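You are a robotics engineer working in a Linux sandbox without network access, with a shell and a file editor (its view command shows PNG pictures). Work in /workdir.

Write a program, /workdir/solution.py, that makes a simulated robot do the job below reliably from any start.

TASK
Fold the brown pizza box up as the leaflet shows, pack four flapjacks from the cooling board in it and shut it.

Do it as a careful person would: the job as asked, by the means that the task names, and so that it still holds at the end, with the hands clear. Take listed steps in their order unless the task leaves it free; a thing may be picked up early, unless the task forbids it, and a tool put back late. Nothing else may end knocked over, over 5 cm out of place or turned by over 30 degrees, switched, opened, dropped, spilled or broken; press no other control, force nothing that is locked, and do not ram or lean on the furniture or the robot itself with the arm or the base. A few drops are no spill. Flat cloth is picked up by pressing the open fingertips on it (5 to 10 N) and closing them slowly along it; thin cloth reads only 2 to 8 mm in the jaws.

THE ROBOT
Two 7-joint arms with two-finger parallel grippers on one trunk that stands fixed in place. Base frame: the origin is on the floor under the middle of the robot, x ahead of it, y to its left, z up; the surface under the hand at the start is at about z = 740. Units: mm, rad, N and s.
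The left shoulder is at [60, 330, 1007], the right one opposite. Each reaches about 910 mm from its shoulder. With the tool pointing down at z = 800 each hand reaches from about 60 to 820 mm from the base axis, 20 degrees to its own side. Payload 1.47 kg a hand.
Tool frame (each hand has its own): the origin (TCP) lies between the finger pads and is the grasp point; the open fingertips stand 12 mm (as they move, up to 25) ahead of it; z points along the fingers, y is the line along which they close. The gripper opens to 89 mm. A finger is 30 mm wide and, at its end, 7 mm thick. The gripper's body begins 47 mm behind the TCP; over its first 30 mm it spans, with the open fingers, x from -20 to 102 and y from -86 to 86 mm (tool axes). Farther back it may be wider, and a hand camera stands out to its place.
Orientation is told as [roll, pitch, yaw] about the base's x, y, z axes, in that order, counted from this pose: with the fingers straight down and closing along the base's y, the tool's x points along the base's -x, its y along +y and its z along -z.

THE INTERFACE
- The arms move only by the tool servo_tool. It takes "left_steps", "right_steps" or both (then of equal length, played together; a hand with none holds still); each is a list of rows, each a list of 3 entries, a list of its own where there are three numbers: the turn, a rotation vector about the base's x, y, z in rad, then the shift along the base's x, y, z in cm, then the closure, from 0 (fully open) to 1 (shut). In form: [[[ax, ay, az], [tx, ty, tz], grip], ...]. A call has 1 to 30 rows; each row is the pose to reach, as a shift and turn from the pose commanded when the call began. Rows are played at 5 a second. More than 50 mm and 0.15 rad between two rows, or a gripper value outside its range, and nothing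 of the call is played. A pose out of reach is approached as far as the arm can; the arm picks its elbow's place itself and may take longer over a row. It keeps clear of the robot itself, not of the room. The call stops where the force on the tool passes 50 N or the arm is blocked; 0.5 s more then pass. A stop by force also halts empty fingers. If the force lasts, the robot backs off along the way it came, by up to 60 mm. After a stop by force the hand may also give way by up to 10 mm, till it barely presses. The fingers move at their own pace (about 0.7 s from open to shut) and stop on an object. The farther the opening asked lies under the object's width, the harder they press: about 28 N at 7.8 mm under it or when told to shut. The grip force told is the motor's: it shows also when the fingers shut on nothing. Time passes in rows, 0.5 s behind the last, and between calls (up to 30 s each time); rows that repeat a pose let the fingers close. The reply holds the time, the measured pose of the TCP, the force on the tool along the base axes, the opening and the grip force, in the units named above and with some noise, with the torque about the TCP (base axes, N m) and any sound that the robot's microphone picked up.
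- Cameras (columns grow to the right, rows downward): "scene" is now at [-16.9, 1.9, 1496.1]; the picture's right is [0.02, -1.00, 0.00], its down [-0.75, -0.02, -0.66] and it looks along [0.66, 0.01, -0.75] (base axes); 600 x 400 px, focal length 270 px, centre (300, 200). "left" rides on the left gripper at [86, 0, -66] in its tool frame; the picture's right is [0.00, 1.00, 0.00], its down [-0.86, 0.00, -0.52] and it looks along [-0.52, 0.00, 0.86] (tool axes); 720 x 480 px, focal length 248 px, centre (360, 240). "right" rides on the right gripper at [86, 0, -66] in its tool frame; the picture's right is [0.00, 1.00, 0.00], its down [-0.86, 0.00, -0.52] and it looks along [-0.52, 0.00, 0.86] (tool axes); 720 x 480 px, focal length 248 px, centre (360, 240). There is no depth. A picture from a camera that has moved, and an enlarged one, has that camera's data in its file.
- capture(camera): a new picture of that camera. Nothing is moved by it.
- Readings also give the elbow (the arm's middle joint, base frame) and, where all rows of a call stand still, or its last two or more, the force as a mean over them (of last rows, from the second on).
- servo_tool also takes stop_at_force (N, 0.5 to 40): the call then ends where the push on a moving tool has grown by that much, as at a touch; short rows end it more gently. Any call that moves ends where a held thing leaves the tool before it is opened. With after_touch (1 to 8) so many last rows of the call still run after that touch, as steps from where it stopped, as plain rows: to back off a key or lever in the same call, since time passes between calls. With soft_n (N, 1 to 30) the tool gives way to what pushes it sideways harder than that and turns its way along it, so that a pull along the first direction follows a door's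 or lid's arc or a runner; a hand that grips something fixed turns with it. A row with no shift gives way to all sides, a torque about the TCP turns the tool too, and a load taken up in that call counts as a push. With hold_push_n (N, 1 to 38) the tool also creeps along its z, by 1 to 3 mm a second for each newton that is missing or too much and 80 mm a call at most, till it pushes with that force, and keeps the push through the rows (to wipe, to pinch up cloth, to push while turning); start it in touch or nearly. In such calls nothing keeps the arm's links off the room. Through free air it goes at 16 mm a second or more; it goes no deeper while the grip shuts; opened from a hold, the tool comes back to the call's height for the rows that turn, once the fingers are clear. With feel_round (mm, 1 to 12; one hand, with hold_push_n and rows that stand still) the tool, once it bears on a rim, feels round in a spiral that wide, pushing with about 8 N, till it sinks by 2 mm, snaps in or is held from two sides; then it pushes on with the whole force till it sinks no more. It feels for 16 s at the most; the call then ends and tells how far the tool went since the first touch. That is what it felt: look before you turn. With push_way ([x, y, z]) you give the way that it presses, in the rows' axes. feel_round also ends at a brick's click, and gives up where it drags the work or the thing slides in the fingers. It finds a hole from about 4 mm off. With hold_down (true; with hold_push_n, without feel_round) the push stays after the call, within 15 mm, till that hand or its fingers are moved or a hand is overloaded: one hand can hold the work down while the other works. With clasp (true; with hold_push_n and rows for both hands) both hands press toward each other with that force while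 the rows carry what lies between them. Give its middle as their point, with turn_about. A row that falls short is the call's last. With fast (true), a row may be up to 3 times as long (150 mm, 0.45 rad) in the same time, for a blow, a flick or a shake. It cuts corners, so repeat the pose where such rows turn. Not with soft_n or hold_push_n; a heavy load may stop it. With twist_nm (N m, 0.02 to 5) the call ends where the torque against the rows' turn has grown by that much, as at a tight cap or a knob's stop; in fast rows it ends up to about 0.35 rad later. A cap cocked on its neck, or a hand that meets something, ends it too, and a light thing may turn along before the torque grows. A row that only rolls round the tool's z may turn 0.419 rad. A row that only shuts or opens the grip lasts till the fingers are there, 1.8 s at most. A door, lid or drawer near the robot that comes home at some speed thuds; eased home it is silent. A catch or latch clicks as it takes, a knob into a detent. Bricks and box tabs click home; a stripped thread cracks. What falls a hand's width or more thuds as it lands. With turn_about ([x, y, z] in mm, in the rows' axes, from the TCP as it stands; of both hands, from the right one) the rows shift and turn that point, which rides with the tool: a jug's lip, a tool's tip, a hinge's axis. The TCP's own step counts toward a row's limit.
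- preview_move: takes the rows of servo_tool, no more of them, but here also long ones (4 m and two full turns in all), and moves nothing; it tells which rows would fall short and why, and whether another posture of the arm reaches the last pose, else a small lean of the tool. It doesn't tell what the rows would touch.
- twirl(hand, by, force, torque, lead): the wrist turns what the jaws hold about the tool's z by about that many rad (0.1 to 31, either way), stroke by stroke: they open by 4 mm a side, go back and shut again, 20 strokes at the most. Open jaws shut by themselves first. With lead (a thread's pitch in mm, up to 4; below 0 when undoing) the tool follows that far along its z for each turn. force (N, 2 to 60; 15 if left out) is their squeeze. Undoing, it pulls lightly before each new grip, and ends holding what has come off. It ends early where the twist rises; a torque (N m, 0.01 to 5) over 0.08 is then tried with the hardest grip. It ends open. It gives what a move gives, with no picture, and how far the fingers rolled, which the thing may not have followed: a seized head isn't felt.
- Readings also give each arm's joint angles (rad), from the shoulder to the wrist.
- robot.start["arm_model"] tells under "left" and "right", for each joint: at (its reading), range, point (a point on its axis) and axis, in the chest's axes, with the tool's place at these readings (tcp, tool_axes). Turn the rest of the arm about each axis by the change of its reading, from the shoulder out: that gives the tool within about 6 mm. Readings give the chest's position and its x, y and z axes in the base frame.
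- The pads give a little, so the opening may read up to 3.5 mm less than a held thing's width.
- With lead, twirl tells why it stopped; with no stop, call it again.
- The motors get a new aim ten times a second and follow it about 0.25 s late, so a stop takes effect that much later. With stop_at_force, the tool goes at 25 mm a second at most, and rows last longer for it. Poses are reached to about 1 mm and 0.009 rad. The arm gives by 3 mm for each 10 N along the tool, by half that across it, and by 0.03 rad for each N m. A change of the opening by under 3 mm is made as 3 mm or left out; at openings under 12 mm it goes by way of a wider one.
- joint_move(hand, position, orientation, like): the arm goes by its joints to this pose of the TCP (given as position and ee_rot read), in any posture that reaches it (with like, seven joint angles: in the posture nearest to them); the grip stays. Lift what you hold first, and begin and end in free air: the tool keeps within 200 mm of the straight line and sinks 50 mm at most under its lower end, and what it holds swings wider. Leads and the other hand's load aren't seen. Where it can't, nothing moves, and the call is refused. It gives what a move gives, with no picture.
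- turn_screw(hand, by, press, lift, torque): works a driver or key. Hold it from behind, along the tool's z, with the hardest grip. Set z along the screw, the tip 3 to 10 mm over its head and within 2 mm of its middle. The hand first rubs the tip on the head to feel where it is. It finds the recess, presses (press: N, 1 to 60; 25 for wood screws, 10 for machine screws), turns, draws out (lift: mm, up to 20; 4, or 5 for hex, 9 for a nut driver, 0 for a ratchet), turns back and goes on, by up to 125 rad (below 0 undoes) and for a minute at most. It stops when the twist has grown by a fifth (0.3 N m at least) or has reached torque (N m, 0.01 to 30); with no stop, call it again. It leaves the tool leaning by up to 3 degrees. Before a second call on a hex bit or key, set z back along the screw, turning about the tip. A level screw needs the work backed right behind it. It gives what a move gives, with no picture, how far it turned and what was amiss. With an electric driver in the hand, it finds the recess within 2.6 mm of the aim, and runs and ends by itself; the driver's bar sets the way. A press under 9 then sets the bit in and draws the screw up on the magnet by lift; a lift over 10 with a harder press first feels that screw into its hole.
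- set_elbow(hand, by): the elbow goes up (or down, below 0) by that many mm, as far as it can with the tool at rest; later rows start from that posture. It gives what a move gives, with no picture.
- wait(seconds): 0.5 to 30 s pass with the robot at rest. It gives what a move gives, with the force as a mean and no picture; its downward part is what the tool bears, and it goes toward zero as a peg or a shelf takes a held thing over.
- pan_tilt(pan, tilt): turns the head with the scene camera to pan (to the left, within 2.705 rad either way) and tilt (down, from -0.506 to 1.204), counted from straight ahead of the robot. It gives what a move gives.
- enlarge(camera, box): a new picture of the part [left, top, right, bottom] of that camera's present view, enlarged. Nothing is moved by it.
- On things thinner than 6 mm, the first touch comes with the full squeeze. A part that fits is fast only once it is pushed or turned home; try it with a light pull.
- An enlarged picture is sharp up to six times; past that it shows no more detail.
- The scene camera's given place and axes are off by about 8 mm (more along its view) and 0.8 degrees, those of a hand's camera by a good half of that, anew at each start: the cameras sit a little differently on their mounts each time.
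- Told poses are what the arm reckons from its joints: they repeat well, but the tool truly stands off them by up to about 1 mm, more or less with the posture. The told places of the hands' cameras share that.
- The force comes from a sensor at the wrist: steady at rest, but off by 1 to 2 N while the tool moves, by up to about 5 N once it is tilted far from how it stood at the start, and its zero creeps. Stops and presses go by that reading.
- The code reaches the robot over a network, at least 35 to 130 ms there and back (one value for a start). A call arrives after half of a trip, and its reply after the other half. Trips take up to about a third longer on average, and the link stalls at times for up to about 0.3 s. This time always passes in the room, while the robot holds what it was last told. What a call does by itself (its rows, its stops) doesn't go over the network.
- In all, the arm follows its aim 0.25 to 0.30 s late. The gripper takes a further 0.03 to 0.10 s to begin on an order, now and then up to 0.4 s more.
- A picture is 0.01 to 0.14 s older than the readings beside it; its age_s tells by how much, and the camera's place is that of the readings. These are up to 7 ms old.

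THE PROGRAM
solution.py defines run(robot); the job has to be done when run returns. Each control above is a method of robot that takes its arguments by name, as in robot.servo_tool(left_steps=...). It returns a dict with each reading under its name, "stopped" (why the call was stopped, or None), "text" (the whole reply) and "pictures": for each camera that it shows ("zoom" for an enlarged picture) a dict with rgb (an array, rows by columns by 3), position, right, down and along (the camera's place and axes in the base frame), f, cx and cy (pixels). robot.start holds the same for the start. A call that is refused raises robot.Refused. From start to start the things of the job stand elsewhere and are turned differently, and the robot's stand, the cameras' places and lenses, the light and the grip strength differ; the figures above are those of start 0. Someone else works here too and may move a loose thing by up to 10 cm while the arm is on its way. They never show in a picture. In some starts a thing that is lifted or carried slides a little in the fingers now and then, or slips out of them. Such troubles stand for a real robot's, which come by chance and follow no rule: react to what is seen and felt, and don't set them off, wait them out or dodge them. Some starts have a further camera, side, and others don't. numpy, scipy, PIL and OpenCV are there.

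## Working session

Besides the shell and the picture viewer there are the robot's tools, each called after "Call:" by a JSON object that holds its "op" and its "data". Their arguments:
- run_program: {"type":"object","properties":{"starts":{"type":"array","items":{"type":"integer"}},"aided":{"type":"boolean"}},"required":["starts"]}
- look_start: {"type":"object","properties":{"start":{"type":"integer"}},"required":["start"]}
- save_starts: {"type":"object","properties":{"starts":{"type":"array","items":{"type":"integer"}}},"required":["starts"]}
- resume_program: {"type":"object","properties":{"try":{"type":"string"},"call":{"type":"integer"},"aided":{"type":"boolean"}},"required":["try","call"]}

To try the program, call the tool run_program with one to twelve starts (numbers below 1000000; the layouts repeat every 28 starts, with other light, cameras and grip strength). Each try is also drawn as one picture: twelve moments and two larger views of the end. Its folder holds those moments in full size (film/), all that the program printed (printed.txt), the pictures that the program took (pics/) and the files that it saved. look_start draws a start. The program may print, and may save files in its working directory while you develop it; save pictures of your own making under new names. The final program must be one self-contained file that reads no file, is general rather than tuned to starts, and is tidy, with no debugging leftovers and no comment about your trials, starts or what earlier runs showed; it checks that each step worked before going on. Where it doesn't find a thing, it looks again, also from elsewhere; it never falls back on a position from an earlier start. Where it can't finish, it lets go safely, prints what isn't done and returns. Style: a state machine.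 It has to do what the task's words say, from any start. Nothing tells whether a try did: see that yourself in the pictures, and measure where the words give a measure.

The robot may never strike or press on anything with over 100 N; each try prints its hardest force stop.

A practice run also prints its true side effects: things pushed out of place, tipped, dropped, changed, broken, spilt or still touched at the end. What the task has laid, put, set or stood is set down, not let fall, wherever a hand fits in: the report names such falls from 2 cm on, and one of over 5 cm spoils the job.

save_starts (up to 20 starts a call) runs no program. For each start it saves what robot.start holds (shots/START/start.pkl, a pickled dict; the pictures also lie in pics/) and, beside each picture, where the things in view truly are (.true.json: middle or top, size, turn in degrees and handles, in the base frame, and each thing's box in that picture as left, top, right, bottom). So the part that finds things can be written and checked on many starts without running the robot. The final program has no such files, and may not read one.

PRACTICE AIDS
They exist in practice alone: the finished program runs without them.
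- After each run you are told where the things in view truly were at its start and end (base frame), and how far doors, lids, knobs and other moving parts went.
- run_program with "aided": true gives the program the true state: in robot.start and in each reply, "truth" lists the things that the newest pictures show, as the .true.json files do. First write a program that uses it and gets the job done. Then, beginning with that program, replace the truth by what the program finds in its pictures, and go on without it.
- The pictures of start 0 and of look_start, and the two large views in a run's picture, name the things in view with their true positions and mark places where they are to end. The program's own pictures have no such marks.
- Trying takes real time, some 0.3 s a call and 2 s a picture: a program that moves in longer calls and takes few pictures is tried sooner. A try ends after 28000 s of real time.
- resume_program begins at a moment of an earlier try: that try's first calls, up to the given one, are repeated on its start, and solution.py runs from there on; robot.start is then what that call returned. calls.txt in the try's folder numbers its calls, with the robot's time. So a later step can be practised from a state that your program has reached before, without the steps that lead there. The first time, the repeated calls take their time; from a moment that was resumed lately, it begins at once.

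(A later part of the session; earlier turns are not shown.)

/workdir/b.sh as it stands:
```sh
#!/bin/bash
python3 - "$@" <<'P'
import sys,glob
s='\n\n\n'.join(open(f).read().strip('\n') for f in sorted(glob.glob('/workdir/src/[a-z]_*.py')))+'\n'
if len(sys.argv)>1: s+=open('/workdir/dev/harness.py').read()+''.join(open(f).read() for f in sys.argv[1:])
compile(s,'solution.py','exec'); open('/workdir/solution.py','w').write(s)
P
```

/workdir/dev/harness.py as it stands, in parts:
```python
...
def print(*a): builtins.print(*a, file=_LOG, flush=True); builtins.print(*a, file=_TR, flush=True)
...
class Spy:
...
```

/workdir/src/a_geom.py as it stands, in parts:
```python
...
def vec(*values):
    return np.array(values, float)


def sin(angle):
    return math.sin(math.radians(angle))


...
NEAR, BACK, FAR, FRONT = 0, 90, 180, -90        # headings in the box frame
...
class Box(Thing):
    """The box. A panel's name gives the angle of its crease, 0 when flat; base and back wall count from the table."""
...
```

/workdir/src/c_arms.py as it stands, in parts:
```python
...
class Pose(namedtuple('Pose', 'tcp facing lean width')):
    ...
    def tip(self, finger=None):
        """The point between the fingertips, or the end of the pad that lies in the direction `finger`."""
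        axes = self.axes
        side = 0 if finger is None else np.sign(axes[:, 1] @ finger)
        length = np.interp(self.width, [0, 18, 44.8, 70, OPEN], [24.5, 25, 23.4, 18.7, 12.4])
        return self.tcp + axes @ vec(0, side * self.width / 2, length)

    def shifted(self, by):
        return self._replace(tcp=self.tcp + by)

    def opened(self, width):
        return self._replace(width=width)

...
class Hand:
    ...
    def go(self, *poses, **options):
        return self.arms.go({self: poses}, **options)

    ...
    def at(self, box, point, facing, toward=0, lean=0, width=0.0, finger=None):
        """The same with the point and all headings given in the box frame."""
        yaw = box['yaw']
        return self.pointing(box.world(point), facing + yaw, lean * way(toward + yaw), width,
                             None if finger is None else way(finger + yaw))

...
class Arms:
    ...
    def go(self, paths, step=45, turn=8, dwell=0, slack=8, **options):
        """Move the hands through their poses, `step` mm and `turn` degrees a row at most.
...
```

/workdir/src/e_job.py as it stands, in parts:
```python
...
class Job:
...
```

View /tmp/m3.png

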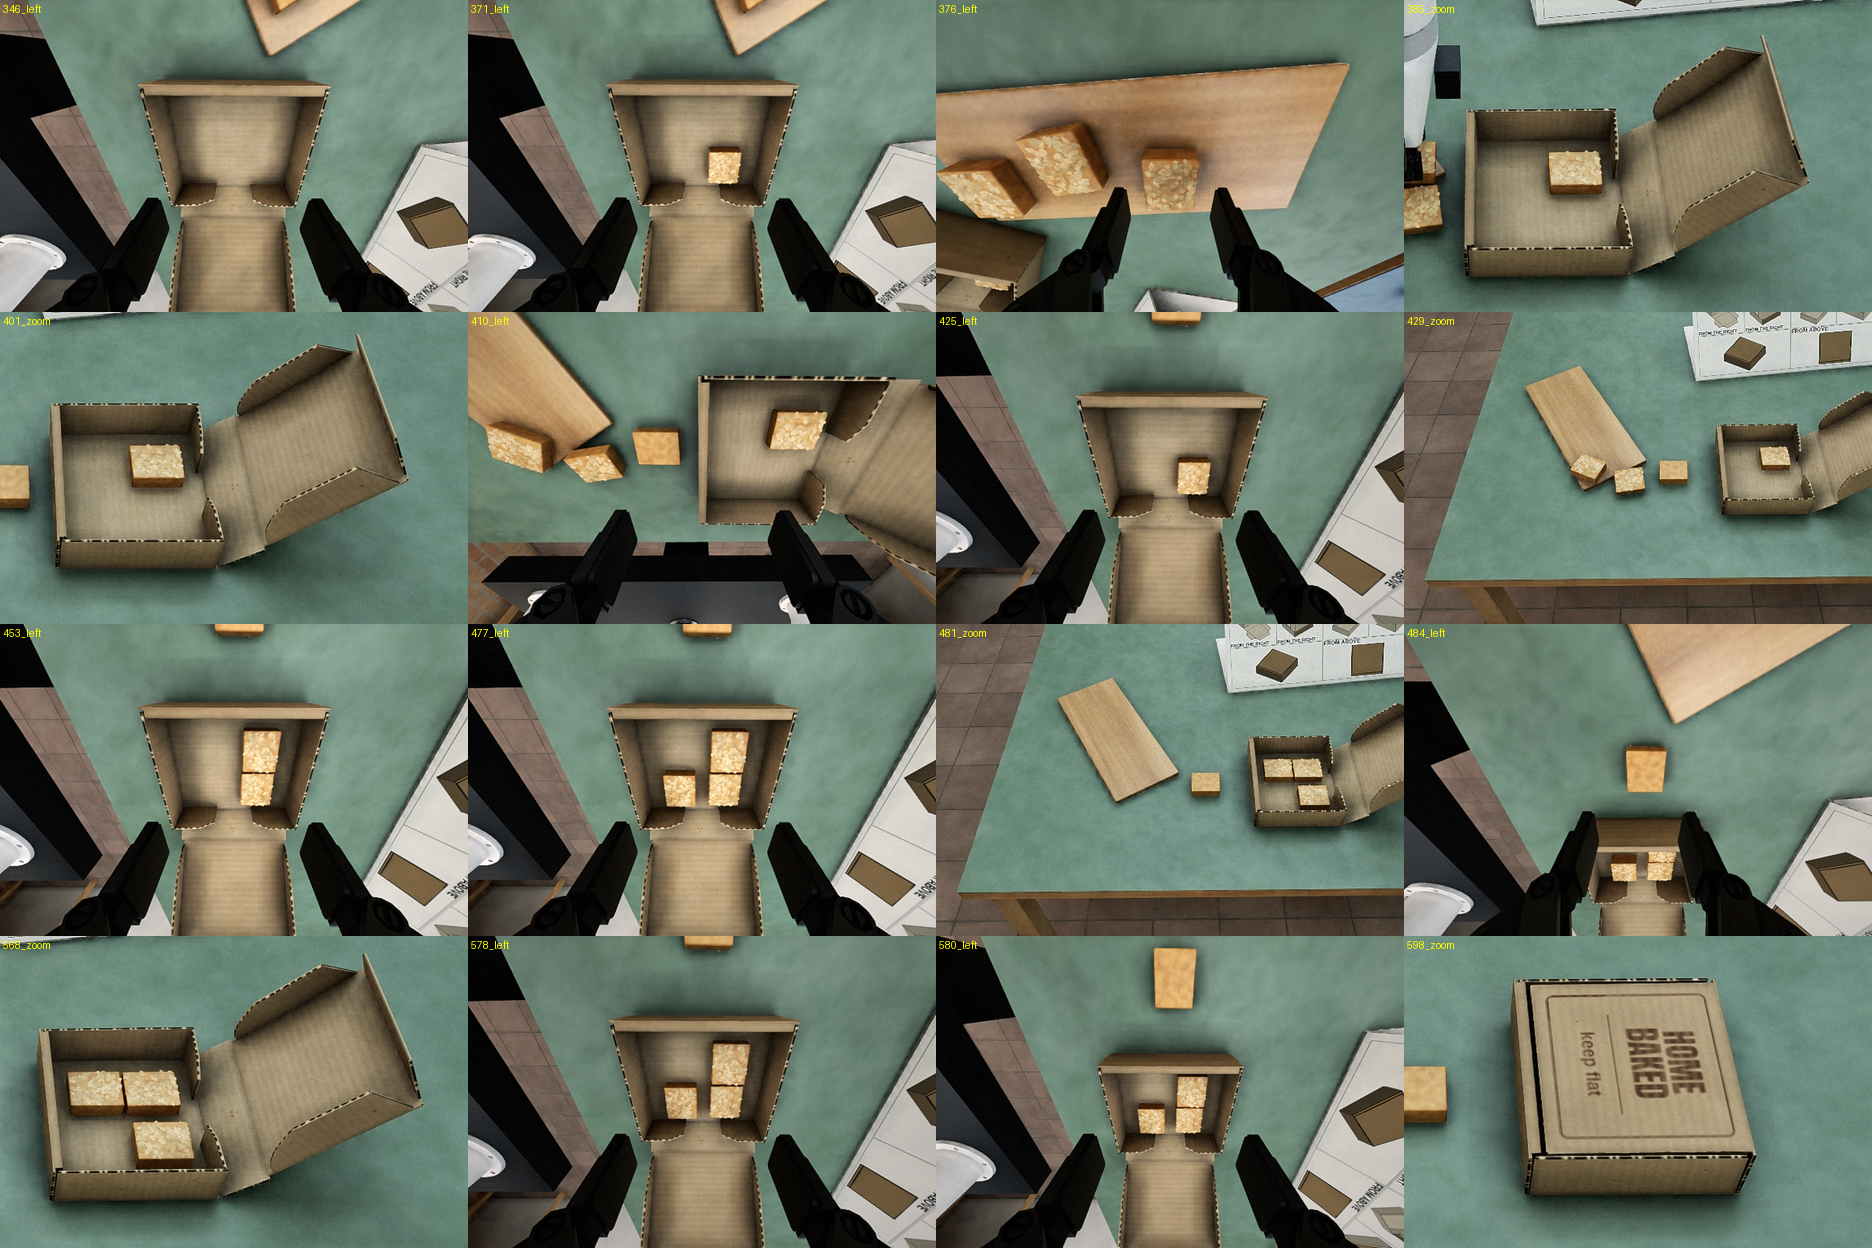

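```bash
cd /workdir/runs/077_start211 && sed -n '300,340p' calls.txt | tr '\n' ';'; echo; for f in 374_left 376_left; do cat pics/$f.json; echo; done; python3 - <<'E'
from PIL import Image
W=Image.new('RGB',(1800,1080))
for k,(f,b) in enumerate([('pics/362_scene.png',(170,130,410,290)),('pics/384_scene.png',(170,130,410,290)),('film/06_603s.png',None),('pics/400_scene.png',(170,130,410,290)),('pics/374_left.png',0),('pics/376_left.png',0)]):
    im=Image.open(f).convert('RGB')
    if b is None: s=im.width/600; b=tuple(int(v*s) for v in (170,130,410,290))
    if b: im=im.crop(b)
    W.paste(im.resize((600,400),Image.LANCZOS),(600*(k%3),400*(k//3)))
W.crop((0,0,1800,800)).save('/tmp/m4.png')
E
```

```text
300 540.3 s joint_move;301 543.8 s servo_tool;302 543.8 s capture;303 547.5 s servo_tool;304 551.0 s joint_move;305 551.2 s capture;306 551.3 s enlarge;307 555.8 s servo_tool;308 556.6 s servo_tool;309 556.7 s capture;310 558.4 s servo_tool;311 558.5 s capture;312 562.8 s servo_tool;313 563.6 s servo_tool;314 565.0 s servo_tool;315 566.6 s servo_tool;316 567.8 s servo_tool;317 570.7 s servo_tool;318 570.7 s capture;319 570.9 s enlarge;320 571.9 s servo_tool;321 573.5 s servo_tool;322 576.1 s servo_tool;323 578.7 s servo_tool;324 580.2 s servo_tool;325 581.4 s servo_tool;326 583.6 s servo_tool;327 583.7 s capture;328 587.2 s servo_tool;329 588.1 s servo_tool;330 588.1 s capture;331 590.6 s servo_tool;332 590.7 s capture;333 595.0 s servo_tool;334 596.0 s servo_tool;335 597.4 s servo_tool;336 599.0 s servo_tool;337 600.2 s servo_tool;338 602.5 s servo_tool;339 602.6 s capture;340 602.7 s enlarge;
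{"position": [640.0, 258.2, 921.6], "right": [0.8938, 0.4485, -0.0031], "down": [0.3846, -0.7626, 0.5202], "along": [0.231, -0.4661, -0.8541], "f": 247.7, "cx": 360.0, "cy": 240.0, "age_s": 0.029}
{"position": [641.3, 260.8, 870.0], "right": [0.9009, 0.434, -0.0027], "down": [0.372, -0.769, 0.5199], "along": [0.2235, -0.4693, -0.8542], "f": 247.7, "cx": 360.0, "cy": 240.0, "age_s": 0.047}
```

View /tmp/m4.png

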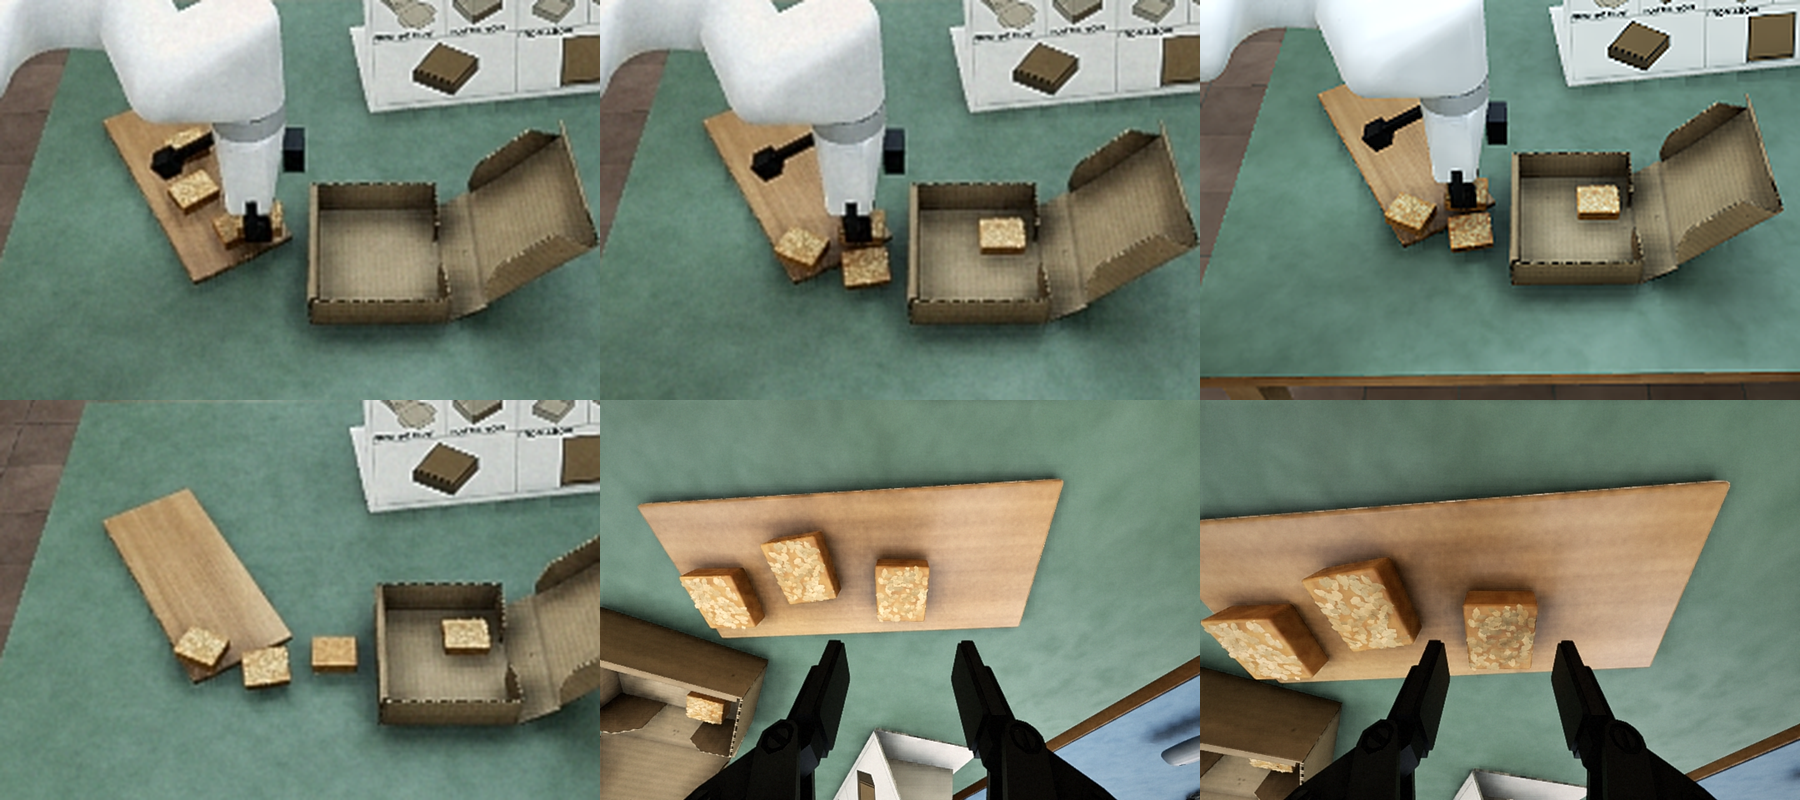

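```bash
cd /workdir && cat > dev/r211.py <<'E'
def run(robot):
    spy = Spy(robot); job = spy.job = Job(spy); left = job.left
    def show(tag):
        r = spy.capture(camera='scene'); T = list(r.get('truth') or [])
        r2 = spy.capture(camera='left'); T += list(r2.get('truth') or [])
        print(tag, 'tip', left.pose.tip(), 'facing %.0f' % left.pose.facing, 'lean', left.pose.lean, 'w %.1f g %.1f' % (left.pose.width, left.grip), 'F', left.force)
        for t in T:
            if t['name'] in ('flapjack', 'brown pizza box', 'brown pizza box back wall'): print('     ', t['name'], t['centre'], t.get('yaw'), t.get('tilt'), t.get('now'))
        return T
    T = show('lifted')
    b = [t for t in T if t['name'] == 'brown pizza box'][0]
    job.box = Box(x=b['centre'][0], y=b['centre'][1], yaw=b['yaw'])
    left.aim = left.pose.opened(39.2 if left.pose.width < 45 else 49.2)
    lean = float(np.linalg.norm(left.pose.lean)); x, y = -30, -28
    def pose(x, y, height):
        return left.at(job.box, (x, y, height + 1 + 15 * sin(lean)), FRONT, BACK, lean, left.aim.width)
    gate = pose(x, -135, 38)
    corner = gate.shifted(vec(0, max(0, left.aim.tcp[1] - gate.tcp[1]), 0))
    corner = corner.shifted(vec(np.clip(left.aim.tcp[0] - gate.tcp[0], 0, 80), 0, 0))
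    try:
        left.go(corner, gate, step=35); show('gate')
        left.go(pose(x, -115, 64), step=35); show('up')
        left.go(pose(x, y, 64), step=35); show('over')
        print(left.go(pose(x, y, 14), step=5, stop_at_force=3)); show('down')
    except Exception:
        print(traceback.format_exc()[-300:])
E
./b.sh dev/r211.py
```

```text
(no output)
```

Call:
{"op": "resume_program", "data": {"try": "077_start211", "call": 337, "aided": true}}

```text
start 211: the program ran to its end; ended at 607 s after 14 calls; force stops 0; side effects: flapjack is still touched; picture: runs/078_start211/film.png
truly, at the start (base frame, mm): brown pizza box middle [583.0, -182.0, 741.0], turned 177.0 degrees; flapjack middle [599.0, 164.0, 759.0], turned 126.0 degrees; brown pizza box inside top [583.0, -184.0, 743.0], turned 177.0 degrees; flapjack middle [733.0, 242.0, 759.0], turned 123.0 degrees; flapjack middle [545.0, 105.0, 759.0], turned 119.0 degrees; flapjack middle [678.0, 182.0, 759.0], turned 116.0 degrees; brown pizza box right side middle [477.0, -177.0, 741.0], turned to -0.0 degrees (shut 90.0, open 0.0); brown pizza box right back ear middle [473.0, -277.0, 741.0], turned to 0.0 degrees (shut 90.0, open 0.0); brown pizza box right front ear middle [483.0, -75.0, 741.0], turned to -0.0 degrees (shut 90.0, open 0.0); brown pizza box back wall middle [578.0, -283.0, 741.0], turned to -0.0 degrees (shut 90.0, open 0.0); brown pizza box right lid wing middle [478.0, -377.0, 741.0], turned to 0.0 degrees (shut 90.0, open 0.0); brown pizza box front wall middle [588.0, -82.0, 741.0], turned to -0.0 degrees (shut 90.0, open 0.0); cooling board middle [639.0, 174.0, 745.0], turned 120.0 degrees; brown pizza box wall top middle [589.0, -54.0,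 741.0], turned to -0.0 degrees (shut 90.0, open 0.0); brown pizza box inner wall middle [591.0, -28.0, 741.0], turned to 0.0 degrees (shut 90.0, open 0.0); brown pizza box lid middle [573.0, -379.0, 741.0], turned to 0.0 degrees (shut 90.0, open 0.0)
truly, at the end (base frame, mm): brown pizza box middle [501.0, -135.0, 741.0], turned 180.0 degrees; flapjack middle [531.0, -164.0, 752.0], turned 89.0 degrees; brown pizza box inside top [501.0, -137.0, 743.0], turned 180.0 degrees; flapjack middle [533.0, -32.0, 800.0], turned 90.0 degrees; flapjack middle [488.0, 65.0, 749.0], turned 99.0 degrees; flapjack middle [506.0, 139.0, 759.0], turned 65.0 degrees; brown pizza box wall top middle [502.0, -61.0, 790.0], turned to 82.8 degrees (shut 90.0, open 0.0); brown pizza box left front ear middle [554.0, -62.0, 766.0], turned to 89.6 degrees (shut 90.0, open 0.0); brown pizza box front wall middle [502.0, -58.0, 766.0], turned to 89.4 degrees (shut 90.0, open 0.0); brown pizza box inner wall middle [502.0, -65.0, 767.0], turned to 96.3 degrees (shut 90.0, open 0.0); brown pizza box right front ear middle [449.0, -61.0, 766.0], turned to 89.6 degrees (shut 90.0, open 0.0); brown pizza box left side middle [583.0, -136.0, 766.0], turned to 89.0 degrees (shut 90.0, open 0.0); brown pizza box right side middle [419.0, -134.0, 766.0], turned to 89.0 degrees (shut 90.0, open 0.0); brown pizza box left back ear middle [556.0, -207.0, 766.0], turned to 92.2 degrees (shut 90.0, open 0.0); brown pizza box right back ear middle [446.0, -206.0, 766.0], turned to 94.0 degrees (shut 90.0, open 0.0); brown pizza box back wall middle [501.0, -230.0, 757.0], turned to 39.2 degrees (shut 90.0, open 0.0)
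truly, parts that move: brown pizza box right side turns from 90 (shut) to 0 (open) degrees: -0 at the start, -0 to 146.5 on the way, 89 at the end; brown pizza box right back ear turns from 90 (shut) to 0 (open) degrees: 0 at the start, -27.9 to 162.1 on the way, 94 at the end; brown pizza box right front ear turns from 90 (shut) to 0 (open) degrees: -0 at the start, -27.9 to 143.5 on the way, 89.6 at the end; brown pizza box back wall turns from 90 (shut) to 0 (open) degrees: -0 at the start, -0.8 to 40.2 on the way, 39.2 at the end; brown pizza box right lid wing turns from 90 (shut) to 0 (open) degrees: 0 at the start, 0 to 161.9 on the way, 96.6 at the end; brown pizza box front wall turns from 90 (shut) to 0 (open) degrees: -0 at the start, -0 to 92 on the way, 89.4 at the end; brown pizza box wall top turns from 90 (shut) to 0 (open) degrees: -0 at the start, -0.1 to 88.9 on the way, 82.8 at the end; brown pizza box inner wall turns from 90 (shut) to 0 (open) degrees: 0 at the start, 0 to 109.3 on the way, 96.3 at the end
```

```bash
cd /workdir && ./b.sh && md5sum solution.py; d=$(ls -d runs/078*); echo $d; cut -c1-200 $d/log.txt | head -80; ls $d/pics | grep png | tr '\n' ' '
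```

```text
6392eeef0693688da5c5efca0cdff279  solution.py
runs/078_start211
lifted tip [677.9 182.2 779.1] facing 115 lean [0.  0.2 0. ] w 41.3 g 3.6 F [ 0.  -0.6 -0.3]
      brown pizza box [502.0, -59.0, 741.0] 180.0 0 None
      flapjack [532.0, -90.0, 752.0] 90.0 0 None
      flapjack [678.0, 182.0, 773.0] 115.0 2 None
      flapjack [545.0, 105.0, 759.0] 119.0 0 None
      flapjack [599.0, 164.0, 759.0] 126.0 0 None
      brown pizza box [502.0, -59.0, 741.0] 180.0 0 None
      flapjack [532.0, -90.0, 752.0] 90.0 0 None
      flapjack [678.0, 182.0, 773.0] 115.0 2 None
      flapjack [545.0, 105.0, 759.0] 119.0 0 None
      flapjack [599.0, 164.0, 759.0] 126.0 0 None
gate tip [532.7  77.2 778.8] facing 90 lean [ 0.1 -0.4  0. ] w 41.3 g 3.3 F [ 0.2 -0.2 -0.7]
      brown pizza box [502.0, -59.0, 741.0] 180.0 0 None
      flapjack [532.0, -90.0, 752.0] 90.0 0 None
      flapjack [532.0, 76.0, 774.0] 90.0 3 None
      flapjack [488.0, 65.0, 749.0] 99.0 0 None
      flapjack [506.0, 139.0, 759.0] 65.0 0 None
      brown pizza box [502.0, -59.0, 741.0] 180.0 0 None
      flapjack [532.0, -90.0, 752.0] 90.0 0 None
      flapjack [532.0, 76.0, 774.0] 90.0 3 None
      flapjack [488.0, 65.0, 749.0] 99.0 0 None
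      flapjack [506.0, 139.0, 759.0] 65.0 0 None
up tip [532.   56.  805.9] facing 90 lean [-0.  -0.3  0. ] w 41.3 g 3.1 F [-0.1 -0.4 -0.2]
      brown pizza box [502.0, -59.0, 741.0] 180.0 0 None
      flapjack [532.0, -90.0, 752.0] 90.0 0 None
      flapjack [532.0, 56.0, 800.0] 90.0 3 None
      flapjack [488.0, 65.0, 749.0] 99.0 0 None
      flapjack [506.0, 139.0, 759.0] 65.0 0 None
      brown pizza box [502.0, -59.0, 741.0] 180.0 0 None
      flapjack [532.0, -90.0, 752.0] 90.0 0 None
      flapjack [532.0, 56.0, 800.0] 90.0 3 None
      flapjack [488.0, 65.0, 749.0] 99.0 0 None
      flapjack [506.0, 139.0, 759.0] 65.0 0 None
over tip [532.7 -30.5 804.8] facing 90 lean [-0.1 -0.4  0. ] w 41.3 g 3.8 F [ 0.  -0.1  0.4]
      brown pizza box [501.0, -134.0, 742.0] 180.0 0 None
      flapjack [531.0, -163.0, 752.0] 89.0 0 None
      flapjack [532.0, -31.0, 799.0] 90.0 2 None
      flapjack [488.0, 65.0, 749.0] 99.0 0 None
      flapjack [506.0, 139.0, 759.0] 65.0 0 None
      brown pizza box back wall [500.0, -229.0, 757.0] None None 39.3
      brown pizza box [501.0, -134.0, 741.0] 180.0 0 None
      flapjack [531.0, -164.0, 752.0] 89.0 0 None
      flapjack [532.0, -32.0, 799.0] 90.0 2 None
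      flapjack [488.0, 65.0, 749.0] 99.0 0 None
      flapjack [506.0, 139.0, 759.0] 65.0 0 None
      brown pizza box back wall [500.0, -230.0, 757.0] None None 39.3
True
down tip [532.4 -31.  804.6] facing 90 lean [-0.2 -0.3  0. ] w 41.3 g 3.5 F [ 0.2 -0.5 -0.5]
      brown pizza box [501.0, -135.0, 741.0] 180.0 0 None
      flapjack [531.0, -164.0, 752.0] 89.0 0 None
      flapjack [533.0, -32.0, 800.0] 90.0 4 None
      flapjack [488.0, 65.0, 749.0] 99.0 0 None
      flapjack [506.0, 139.0, 759.0] 65.0 0 None
      brown pizza box back wall [501.0, -230.0, 757.0] None None 39.2
      brown pizza box [501.0, -135.0, 741.0] 180.0 0 None
      flapjack [531.0, -164.0, 752.0] 89.0 0 None
      flapjack [533.0, -32.0, 800.0] 90.0 4 None
      flapjack [488.0, 65.0, 749.0] 99.0 0 None
      flapjack [506.0, 139.0, 759.0] 65.0 0 None
      brown pizza box back wall [501.0, -230.0, 757.0] None None 39.2
385_scene.png 386_left.png 388_scene.png 389_left.png 391_scene.png 392_left.png 394_scene.png 395_left.png 397_scene.png 398_left.png 
```

```bash
cd /workdir; grep -l "back wall" runs/059*/log.txt runs/06[0-3]*/log.txt 2>/dev/null; grep -h "back wall" runs/06[0-2]*/log.txt | cut -c1-170 | head -30; for r in runs/07[0-7]_*; do echo "$(tail -1 $r/calls.txt | cut -d' ' -f2) $r"; done | sort -rn | head -8
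```

```text
runs/059_start6/log.txt
runs/061_start0/log.txt
runs/061_start19/log.txt
runs/061_start2/log.txt
runs/061_start8/log.txt
runs/063_start19/log.txt
{'far front ear': 0.1, 'far side': 0.0, 'inner wall': 0.0, 'wall top': 0.0, 'front wall': 0.0, 'near front ear': -0.0, 'near side': -0.0, 'back wall': -0.0, 'far back ear
{'near wing': 0.0, 'lid': 0.0, 'near back ear': 86.5, 'flap': 0.2, 'back wall': 2.0, 'far wing': 0.1, 'near side': 89.8, 'far back ear': 91.8, 'far side': 89.0, 'near fro
{'flap': 0.0, 'near wing': 0.0, 'lid': 0.0, 'far wing': 0.0, 'near back ear': 88.6, 'back wall': -0.0, 'far back ear': 88.8, 'far side': 89.1, 'near side': 89.1, 'front w
{'flap': 0.0, 'far wing': 0.0, 'lid': 0.0, 'near wing': 0.0, 'far back ear': 0.0, 'back wall': -0.0, 'far side': -0.0, 'near back ear': 0.0, 'near side': 0.0, 'far front 
1370.4 runs/073_start101
1190.6 runs/070_start1
993.8 runs/070_start18
938.5 runs/077_start211
937.5 runs/072_start1
933.6 runs/074_start101
920.4 runs/074_start116
914.2 runs/070_start17
```

```bash
cd /workdir && tail -1 runs/072_start1/log.txt | cut -c1-400; grep -h "swing_lid" runs/072_start1/log.txt runs/074_start116/log.txt | cut -c1-150; grep -n "swing_lid" runs/074_start114/trace.txt | cut -c1-190 | head -14; python3 - <<'E'
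from PIL import Image
W=Image.new('RGB',(1280,800))
for k,r in enumerate(('072_start1','074_start101')):
    W.paste(Image.open(f'/workdir/runs/{r}/film.png').convert('RGB').crop((0,600,1280,1000)),(0,400*k))
W.save('/tmp/m5.png')
E
```

```text
{'flap': 86.4, 'near wing': 98.7, 'lid': 93.3, 'far wing': 97.7, 'back wall': 87.4, 'near back ear': 89.4, 'far back ear': 89.4, 'far side': 89.4, 'near side': 89.7, 'far front ear': 89.6, 'front wall': 89.4, 'near front ear': 89.6, 'wall top': 82.6, 'inner wall': 96.5}
#301 swing_lid back wall 35/None lid 0/None
#393 swing_lid back wall 41/None lid 8/None
#246 swing_lid back wall 35/None lid 1/None
#428 swing_lid back wall 41/None lid 7/None
150:  158 t=278 raise_lid/swing_lid/park L  [   3.  -217.8  129.9] w88.7 g0 F [ 0.2  0.1 -0.2] R* [152.2 390.7 296.8] w88.4 g0 F [ 0.3 -0.2 -0.4]
151:  159 t=282 swing_lid/park/take_posture L  [   3.1 -217.6  130. ] w88.7 g0 F [0.5 0.  0.1] R  [152.4 391.6 296.7] w88.4 g0 F [ 0.6 -0.3 -0.2]
152:  160 t=285 swing_lid/pinch_front/hover L  [   3.  -217.7  129.9] w88.7 g0 F [ 0.3 -0.2  0.2] R* [  0.1 199.7 199.9] w88.4 g0 F [ 0.2 -0.4 -0.3]
153:  161 t=287 raise_lid/swing_lid/pinch_front L* [  0.2 -72.7 119.8] w88.7 g0 F [ 0.1 -0.2 -0.1] R  [  0.  200.1 199.9] w88.4 g0 F [ 0.2 -0.2 -0.5]
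155:  164 t=289 raise_lid/swing_lid/pinch_front L* [  0.5 -73.   29.9] w36.4 g0 F [ 0.5  0.1 -0.2] R  [  0.1 199.  200. ] w88.4 g0 F [ 0.4 -0.1 -0.6]
156:  165 t=291 raise_lid/swing_lid/pinch_front L* [  0.4 -73.1  30.1] w9.5 g28 F [ 0.4  0.  -0.2] R  [  0.1 199.  200. ] w88.4 g0 F [ 0.2 -0.2 -0.3]
157:  166 t=293 swing_lid/tuck_back_ears/hover L  [  0.4 -73.3  30.2] w9.5 g28 F [ 0.4  0.3 -0.2] R* [  0.4  89.5 129.6] w88.4 g0 F [ 0.5 -0.5 -0.3]
159:  168 t=295 swing_lid/tuck_back_ears/hover L  [ -0.2 -73.5  30.2] w9.5 g28 F [ 0.4  0.2 -0.1] R* [  0.6 200.3 199.9] w88.4 g0 F [ 0.2 -0.5 -0.3]
160:  169 t=300 staged/raise_lid/swing_lid L* [ -0.6 -78.9  30.2] w9.5 g28 F [0.2 0.1 0. ] R* [  0.3 352.1  39.3] w0.0 g20 F [1.4 0.5 0.1]
161:  170 t=301 staged/raise_lid/swing_lid L  [ -0.6 -79.   30.2] w9.5 g28 F [0.2 0.1 0. ] R* [  0.6 284.   14. ] w0.0 g20 F [1.6 0.5 0. ]
162:  171 t=303 staged/raise_lid/swing_lid L* [  0.1 -72.6  30.2] w9.5 g28 F [ 0.  -0.2  0.2] R* [  0.7 275.   64.6] w0.0 g20 F [ 1.5  0.4 -0.7]
163:  172 t=309 staged/raise_lid/swing_lid L  [  0.3 -73.   29.9] w9.5 g28 F [ 0.6 -0.7 -0.1] R* [  0.7  72.1 172.1] w0.0 g20 F [1.2 1.1 0. ]
164:  173 t=312 staged/raise_lid/swing_lid L  [  0.3 -72.8  30.1] w9.5 g28 F [ 0.1  0.1 -0.1] R* [  0.3 321.3 160. ] w0.0 g20 F [ 1.5  0.4 -0.3]
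165:  174 t=315 staged/raise_lid/swing_lid L  [  0.2 -72.8  30.1] w9.5 g28 F [-0.   0.4 -0.2] R* [ -0.1 281.  259.3] w88.7 g0 F [ 0.4  0.3 -0.9]
```

View /tmp/m5.png

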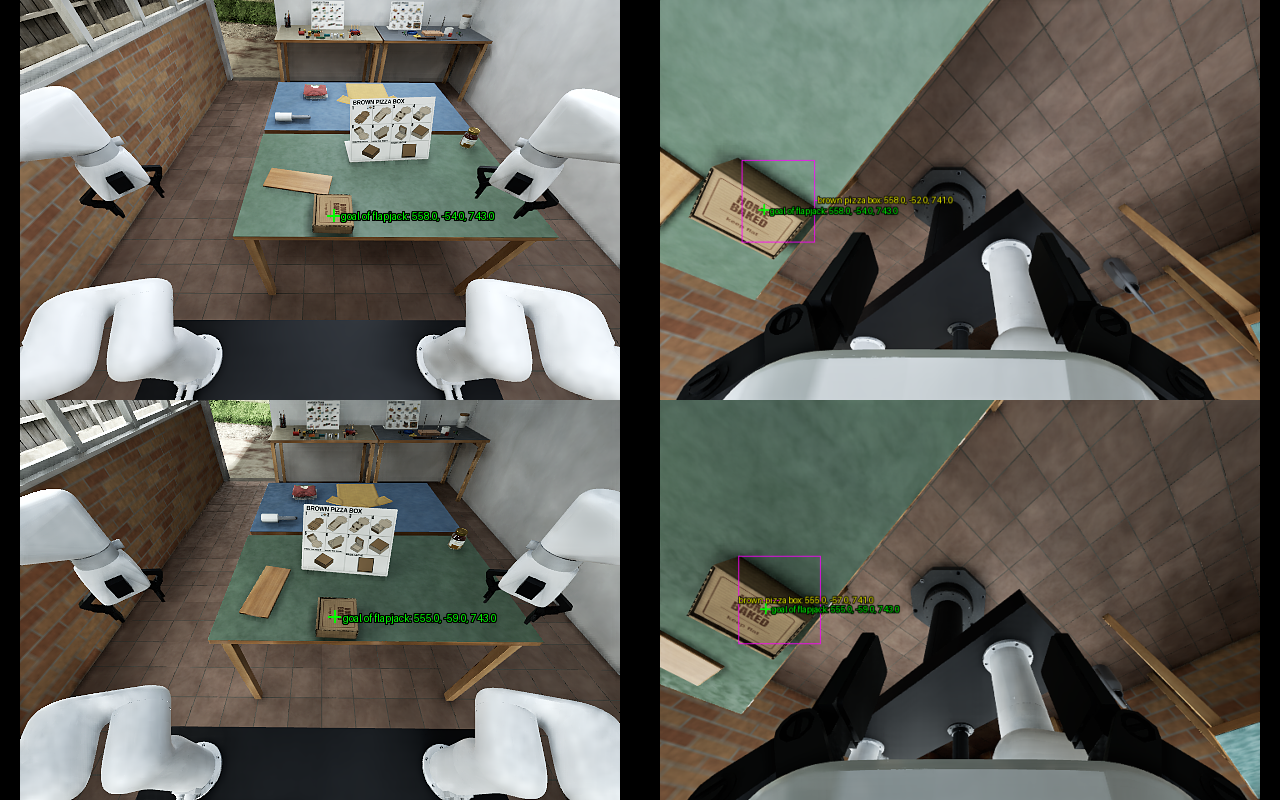

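```bash
cd /workdir && cat t20.py; grep -h "cover" runs/07[124]_*/log.txt | sed -E 's/ +cover ([0-9.]+) true \[(.*)\]/\1 \2/' | python3 -c "
import sys,collections
d=collections.defaultdict(list)
for l in sys.stdin:
    d[l.count('array')].append(float(l.split()[0]))
for k in sorted(d): v=sorted(d[k]); print(k,len(v),v[0],v[len(v)//2],v[-1])
"; for r in 071_start10 071_start13 072_start1 074_start101 074_start124; do grep -h "cover\|slipped" runs/$r/log.txt | sed -E 's/ true.*//; s/While.*/SLIP/' | tr '\n' ' '; echo; done; sed -n 1,14p runs/077_start217/calls.txt | tr '\n' ';'
```

```text
# offline replay of survey calibration + fits for runs without harness
exec(open('tl.py').read())
def survey(run, upto=30):
    fs=sorted([f for f in glob.glob(f'runs/{run}/pics/*.png') if 0<int(os.path.basename(f).split('_')[0])],key=lambda f:int(os.path.basename(f).split('_')[0]))[:10]
    cams={'scene':Camera(.8,8),'left':Camera(.5,4),'right':Camera(.5,4)}; cams['zoom']=cams['scene']
    kind=lambda f:f[:-4].split('_')[-1]
    ov=View(cams['scene'],pic(fs[0])); box,_=fit([ov],search(ov,Box(),range(0,360,4))[0]); room=Room(ov,box)
    views=[ov]+[View(cams[kind(f)],pic(f),room.edge) for f in fs[1:]]
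    C=[cams[k] for k in ('scene','left','right')]
    box,o=fit(views,box,cameras=C,reaches=(40,25,12,6,3))
    for c in C: c.settle_colours(views,box)
    def view(n):
        f=glob.glob(f'runs/{run}/pics/{n:03d}_*.png')[0]; p=pic(f); v=View(cams[kind(f)],p,room.edge); v.rgb=p['rgb']; return v
    return box,view
if __name__=='__main__':
    b0,view=survey('073_start101')
    b=Box(x=560,y=-90,yaw=180,**{'far side':83,'near side':83,**dict.fromkeys(EARS,88)})
    v=view(330); b=search(v,b,range(170,191,2))[0]
    for n in (330,332):
        b,o=fit([view(n)],b); print(n,b['x'],b['y'],b['yaw'],agree(o))
    b=b.changed(**dict.fromkeys(('front wall','wall top','inner wall','far side','near side'),90))
    for n in (360,361,368):
        b,o=fit([view(n)],b); print(n,b['x'],b['y'],b['yaw'],agree(o))
== recover 25 t=38 == recover: 131 t=186 #145 t=211 recover:review (533 -78 180.4) err (-0.5 -0.8 0.4) tilt 0 fbear -15/-12 nside 7/4 ffear -15/-12 nbear -15/0 nfear -15/0   cover 0.00 SLIP == recover:: 351 t=614 #364 t=636 recover:review (533 -65 182.5) err (-1.1 -0.1 0.5) tilt 0 wtop 90/84 iwall 90/95   cover 0.00   cover 1.09   cover 2.17   cover 3.18   cover 4.20 
  cover 0.00   cover 1.23   cover 2.28 SLIP == recover 361 t=641 #374 t=669 recover:review (508 -51 180.0) err (0.3 1.1 0.0) tilt 0 wtop 90/84 lid 14/8 iwall 90/95   cover 2.17   cover 3.22   cover 4.26 
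== recover 25 t=46 == recover: 138 t=210 #152 t=236 recover:review (560 -196 179.2) err (0.2 0.0 0.2) tilt 0 nside 22/16 nbear -15/0 nfear -15/0   cover 0.00   cover 1.06   cover 2.08   cover 3.08 SLIP == recover:: 484 t=844 #497 t=867 recover:review (557 -55 178.5) err (0.4 0.3 -0.5) tilt 0 wtop 90/83 nwing 96/99 lid 17/8 iwall 90/96   cover 4.06 
  cover 0.00   cover 1.10 SLIP == recover 494 t=741 #507 t=761 recover:review (556 -56 177.6) err (1.3 -0.3 -0.4) tilt 0 wtop 90/84 nwing 96/99 lid 13/8 iwall 90/95   cover 1.12   cover 2.14   cover 3.14   cover 4.18 
  cover 0.00   cover 1.13   cover 2.12 SLIP == recover 417 t=672 #430 t=694 recover:review (508 -56 181.0) err (-1.3 0.2 0.0) tilt 0 wtop 90/84 lid 12/8 iwall 90/95   cover 2.09   cover 3.11   cover 4.15 
1 6.8 s servo_tool;2 10.6 s joint_move;3 13.4 s servo_tool;4 21.3 s joint_move;5 22.2 s joint_move;6 23.5 s pan_tilt;7 23.6 s capture;8 24.5 s enlarge;9 26.8 s servo_tool;10 27.0 s capture;11 29.7 s servo_tool;12 29.8 s capture;13 33.8 s servo_tool;14 33.9 s capture;Traceback (most recent call last):
  File "<string>", line 5, in <module>
    d[l.count('array')].append(float(l.split()[0]))
                               ~~~~~^^^^^^^^^^^^^^
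ValueError: could not convert string to float: '=='
```

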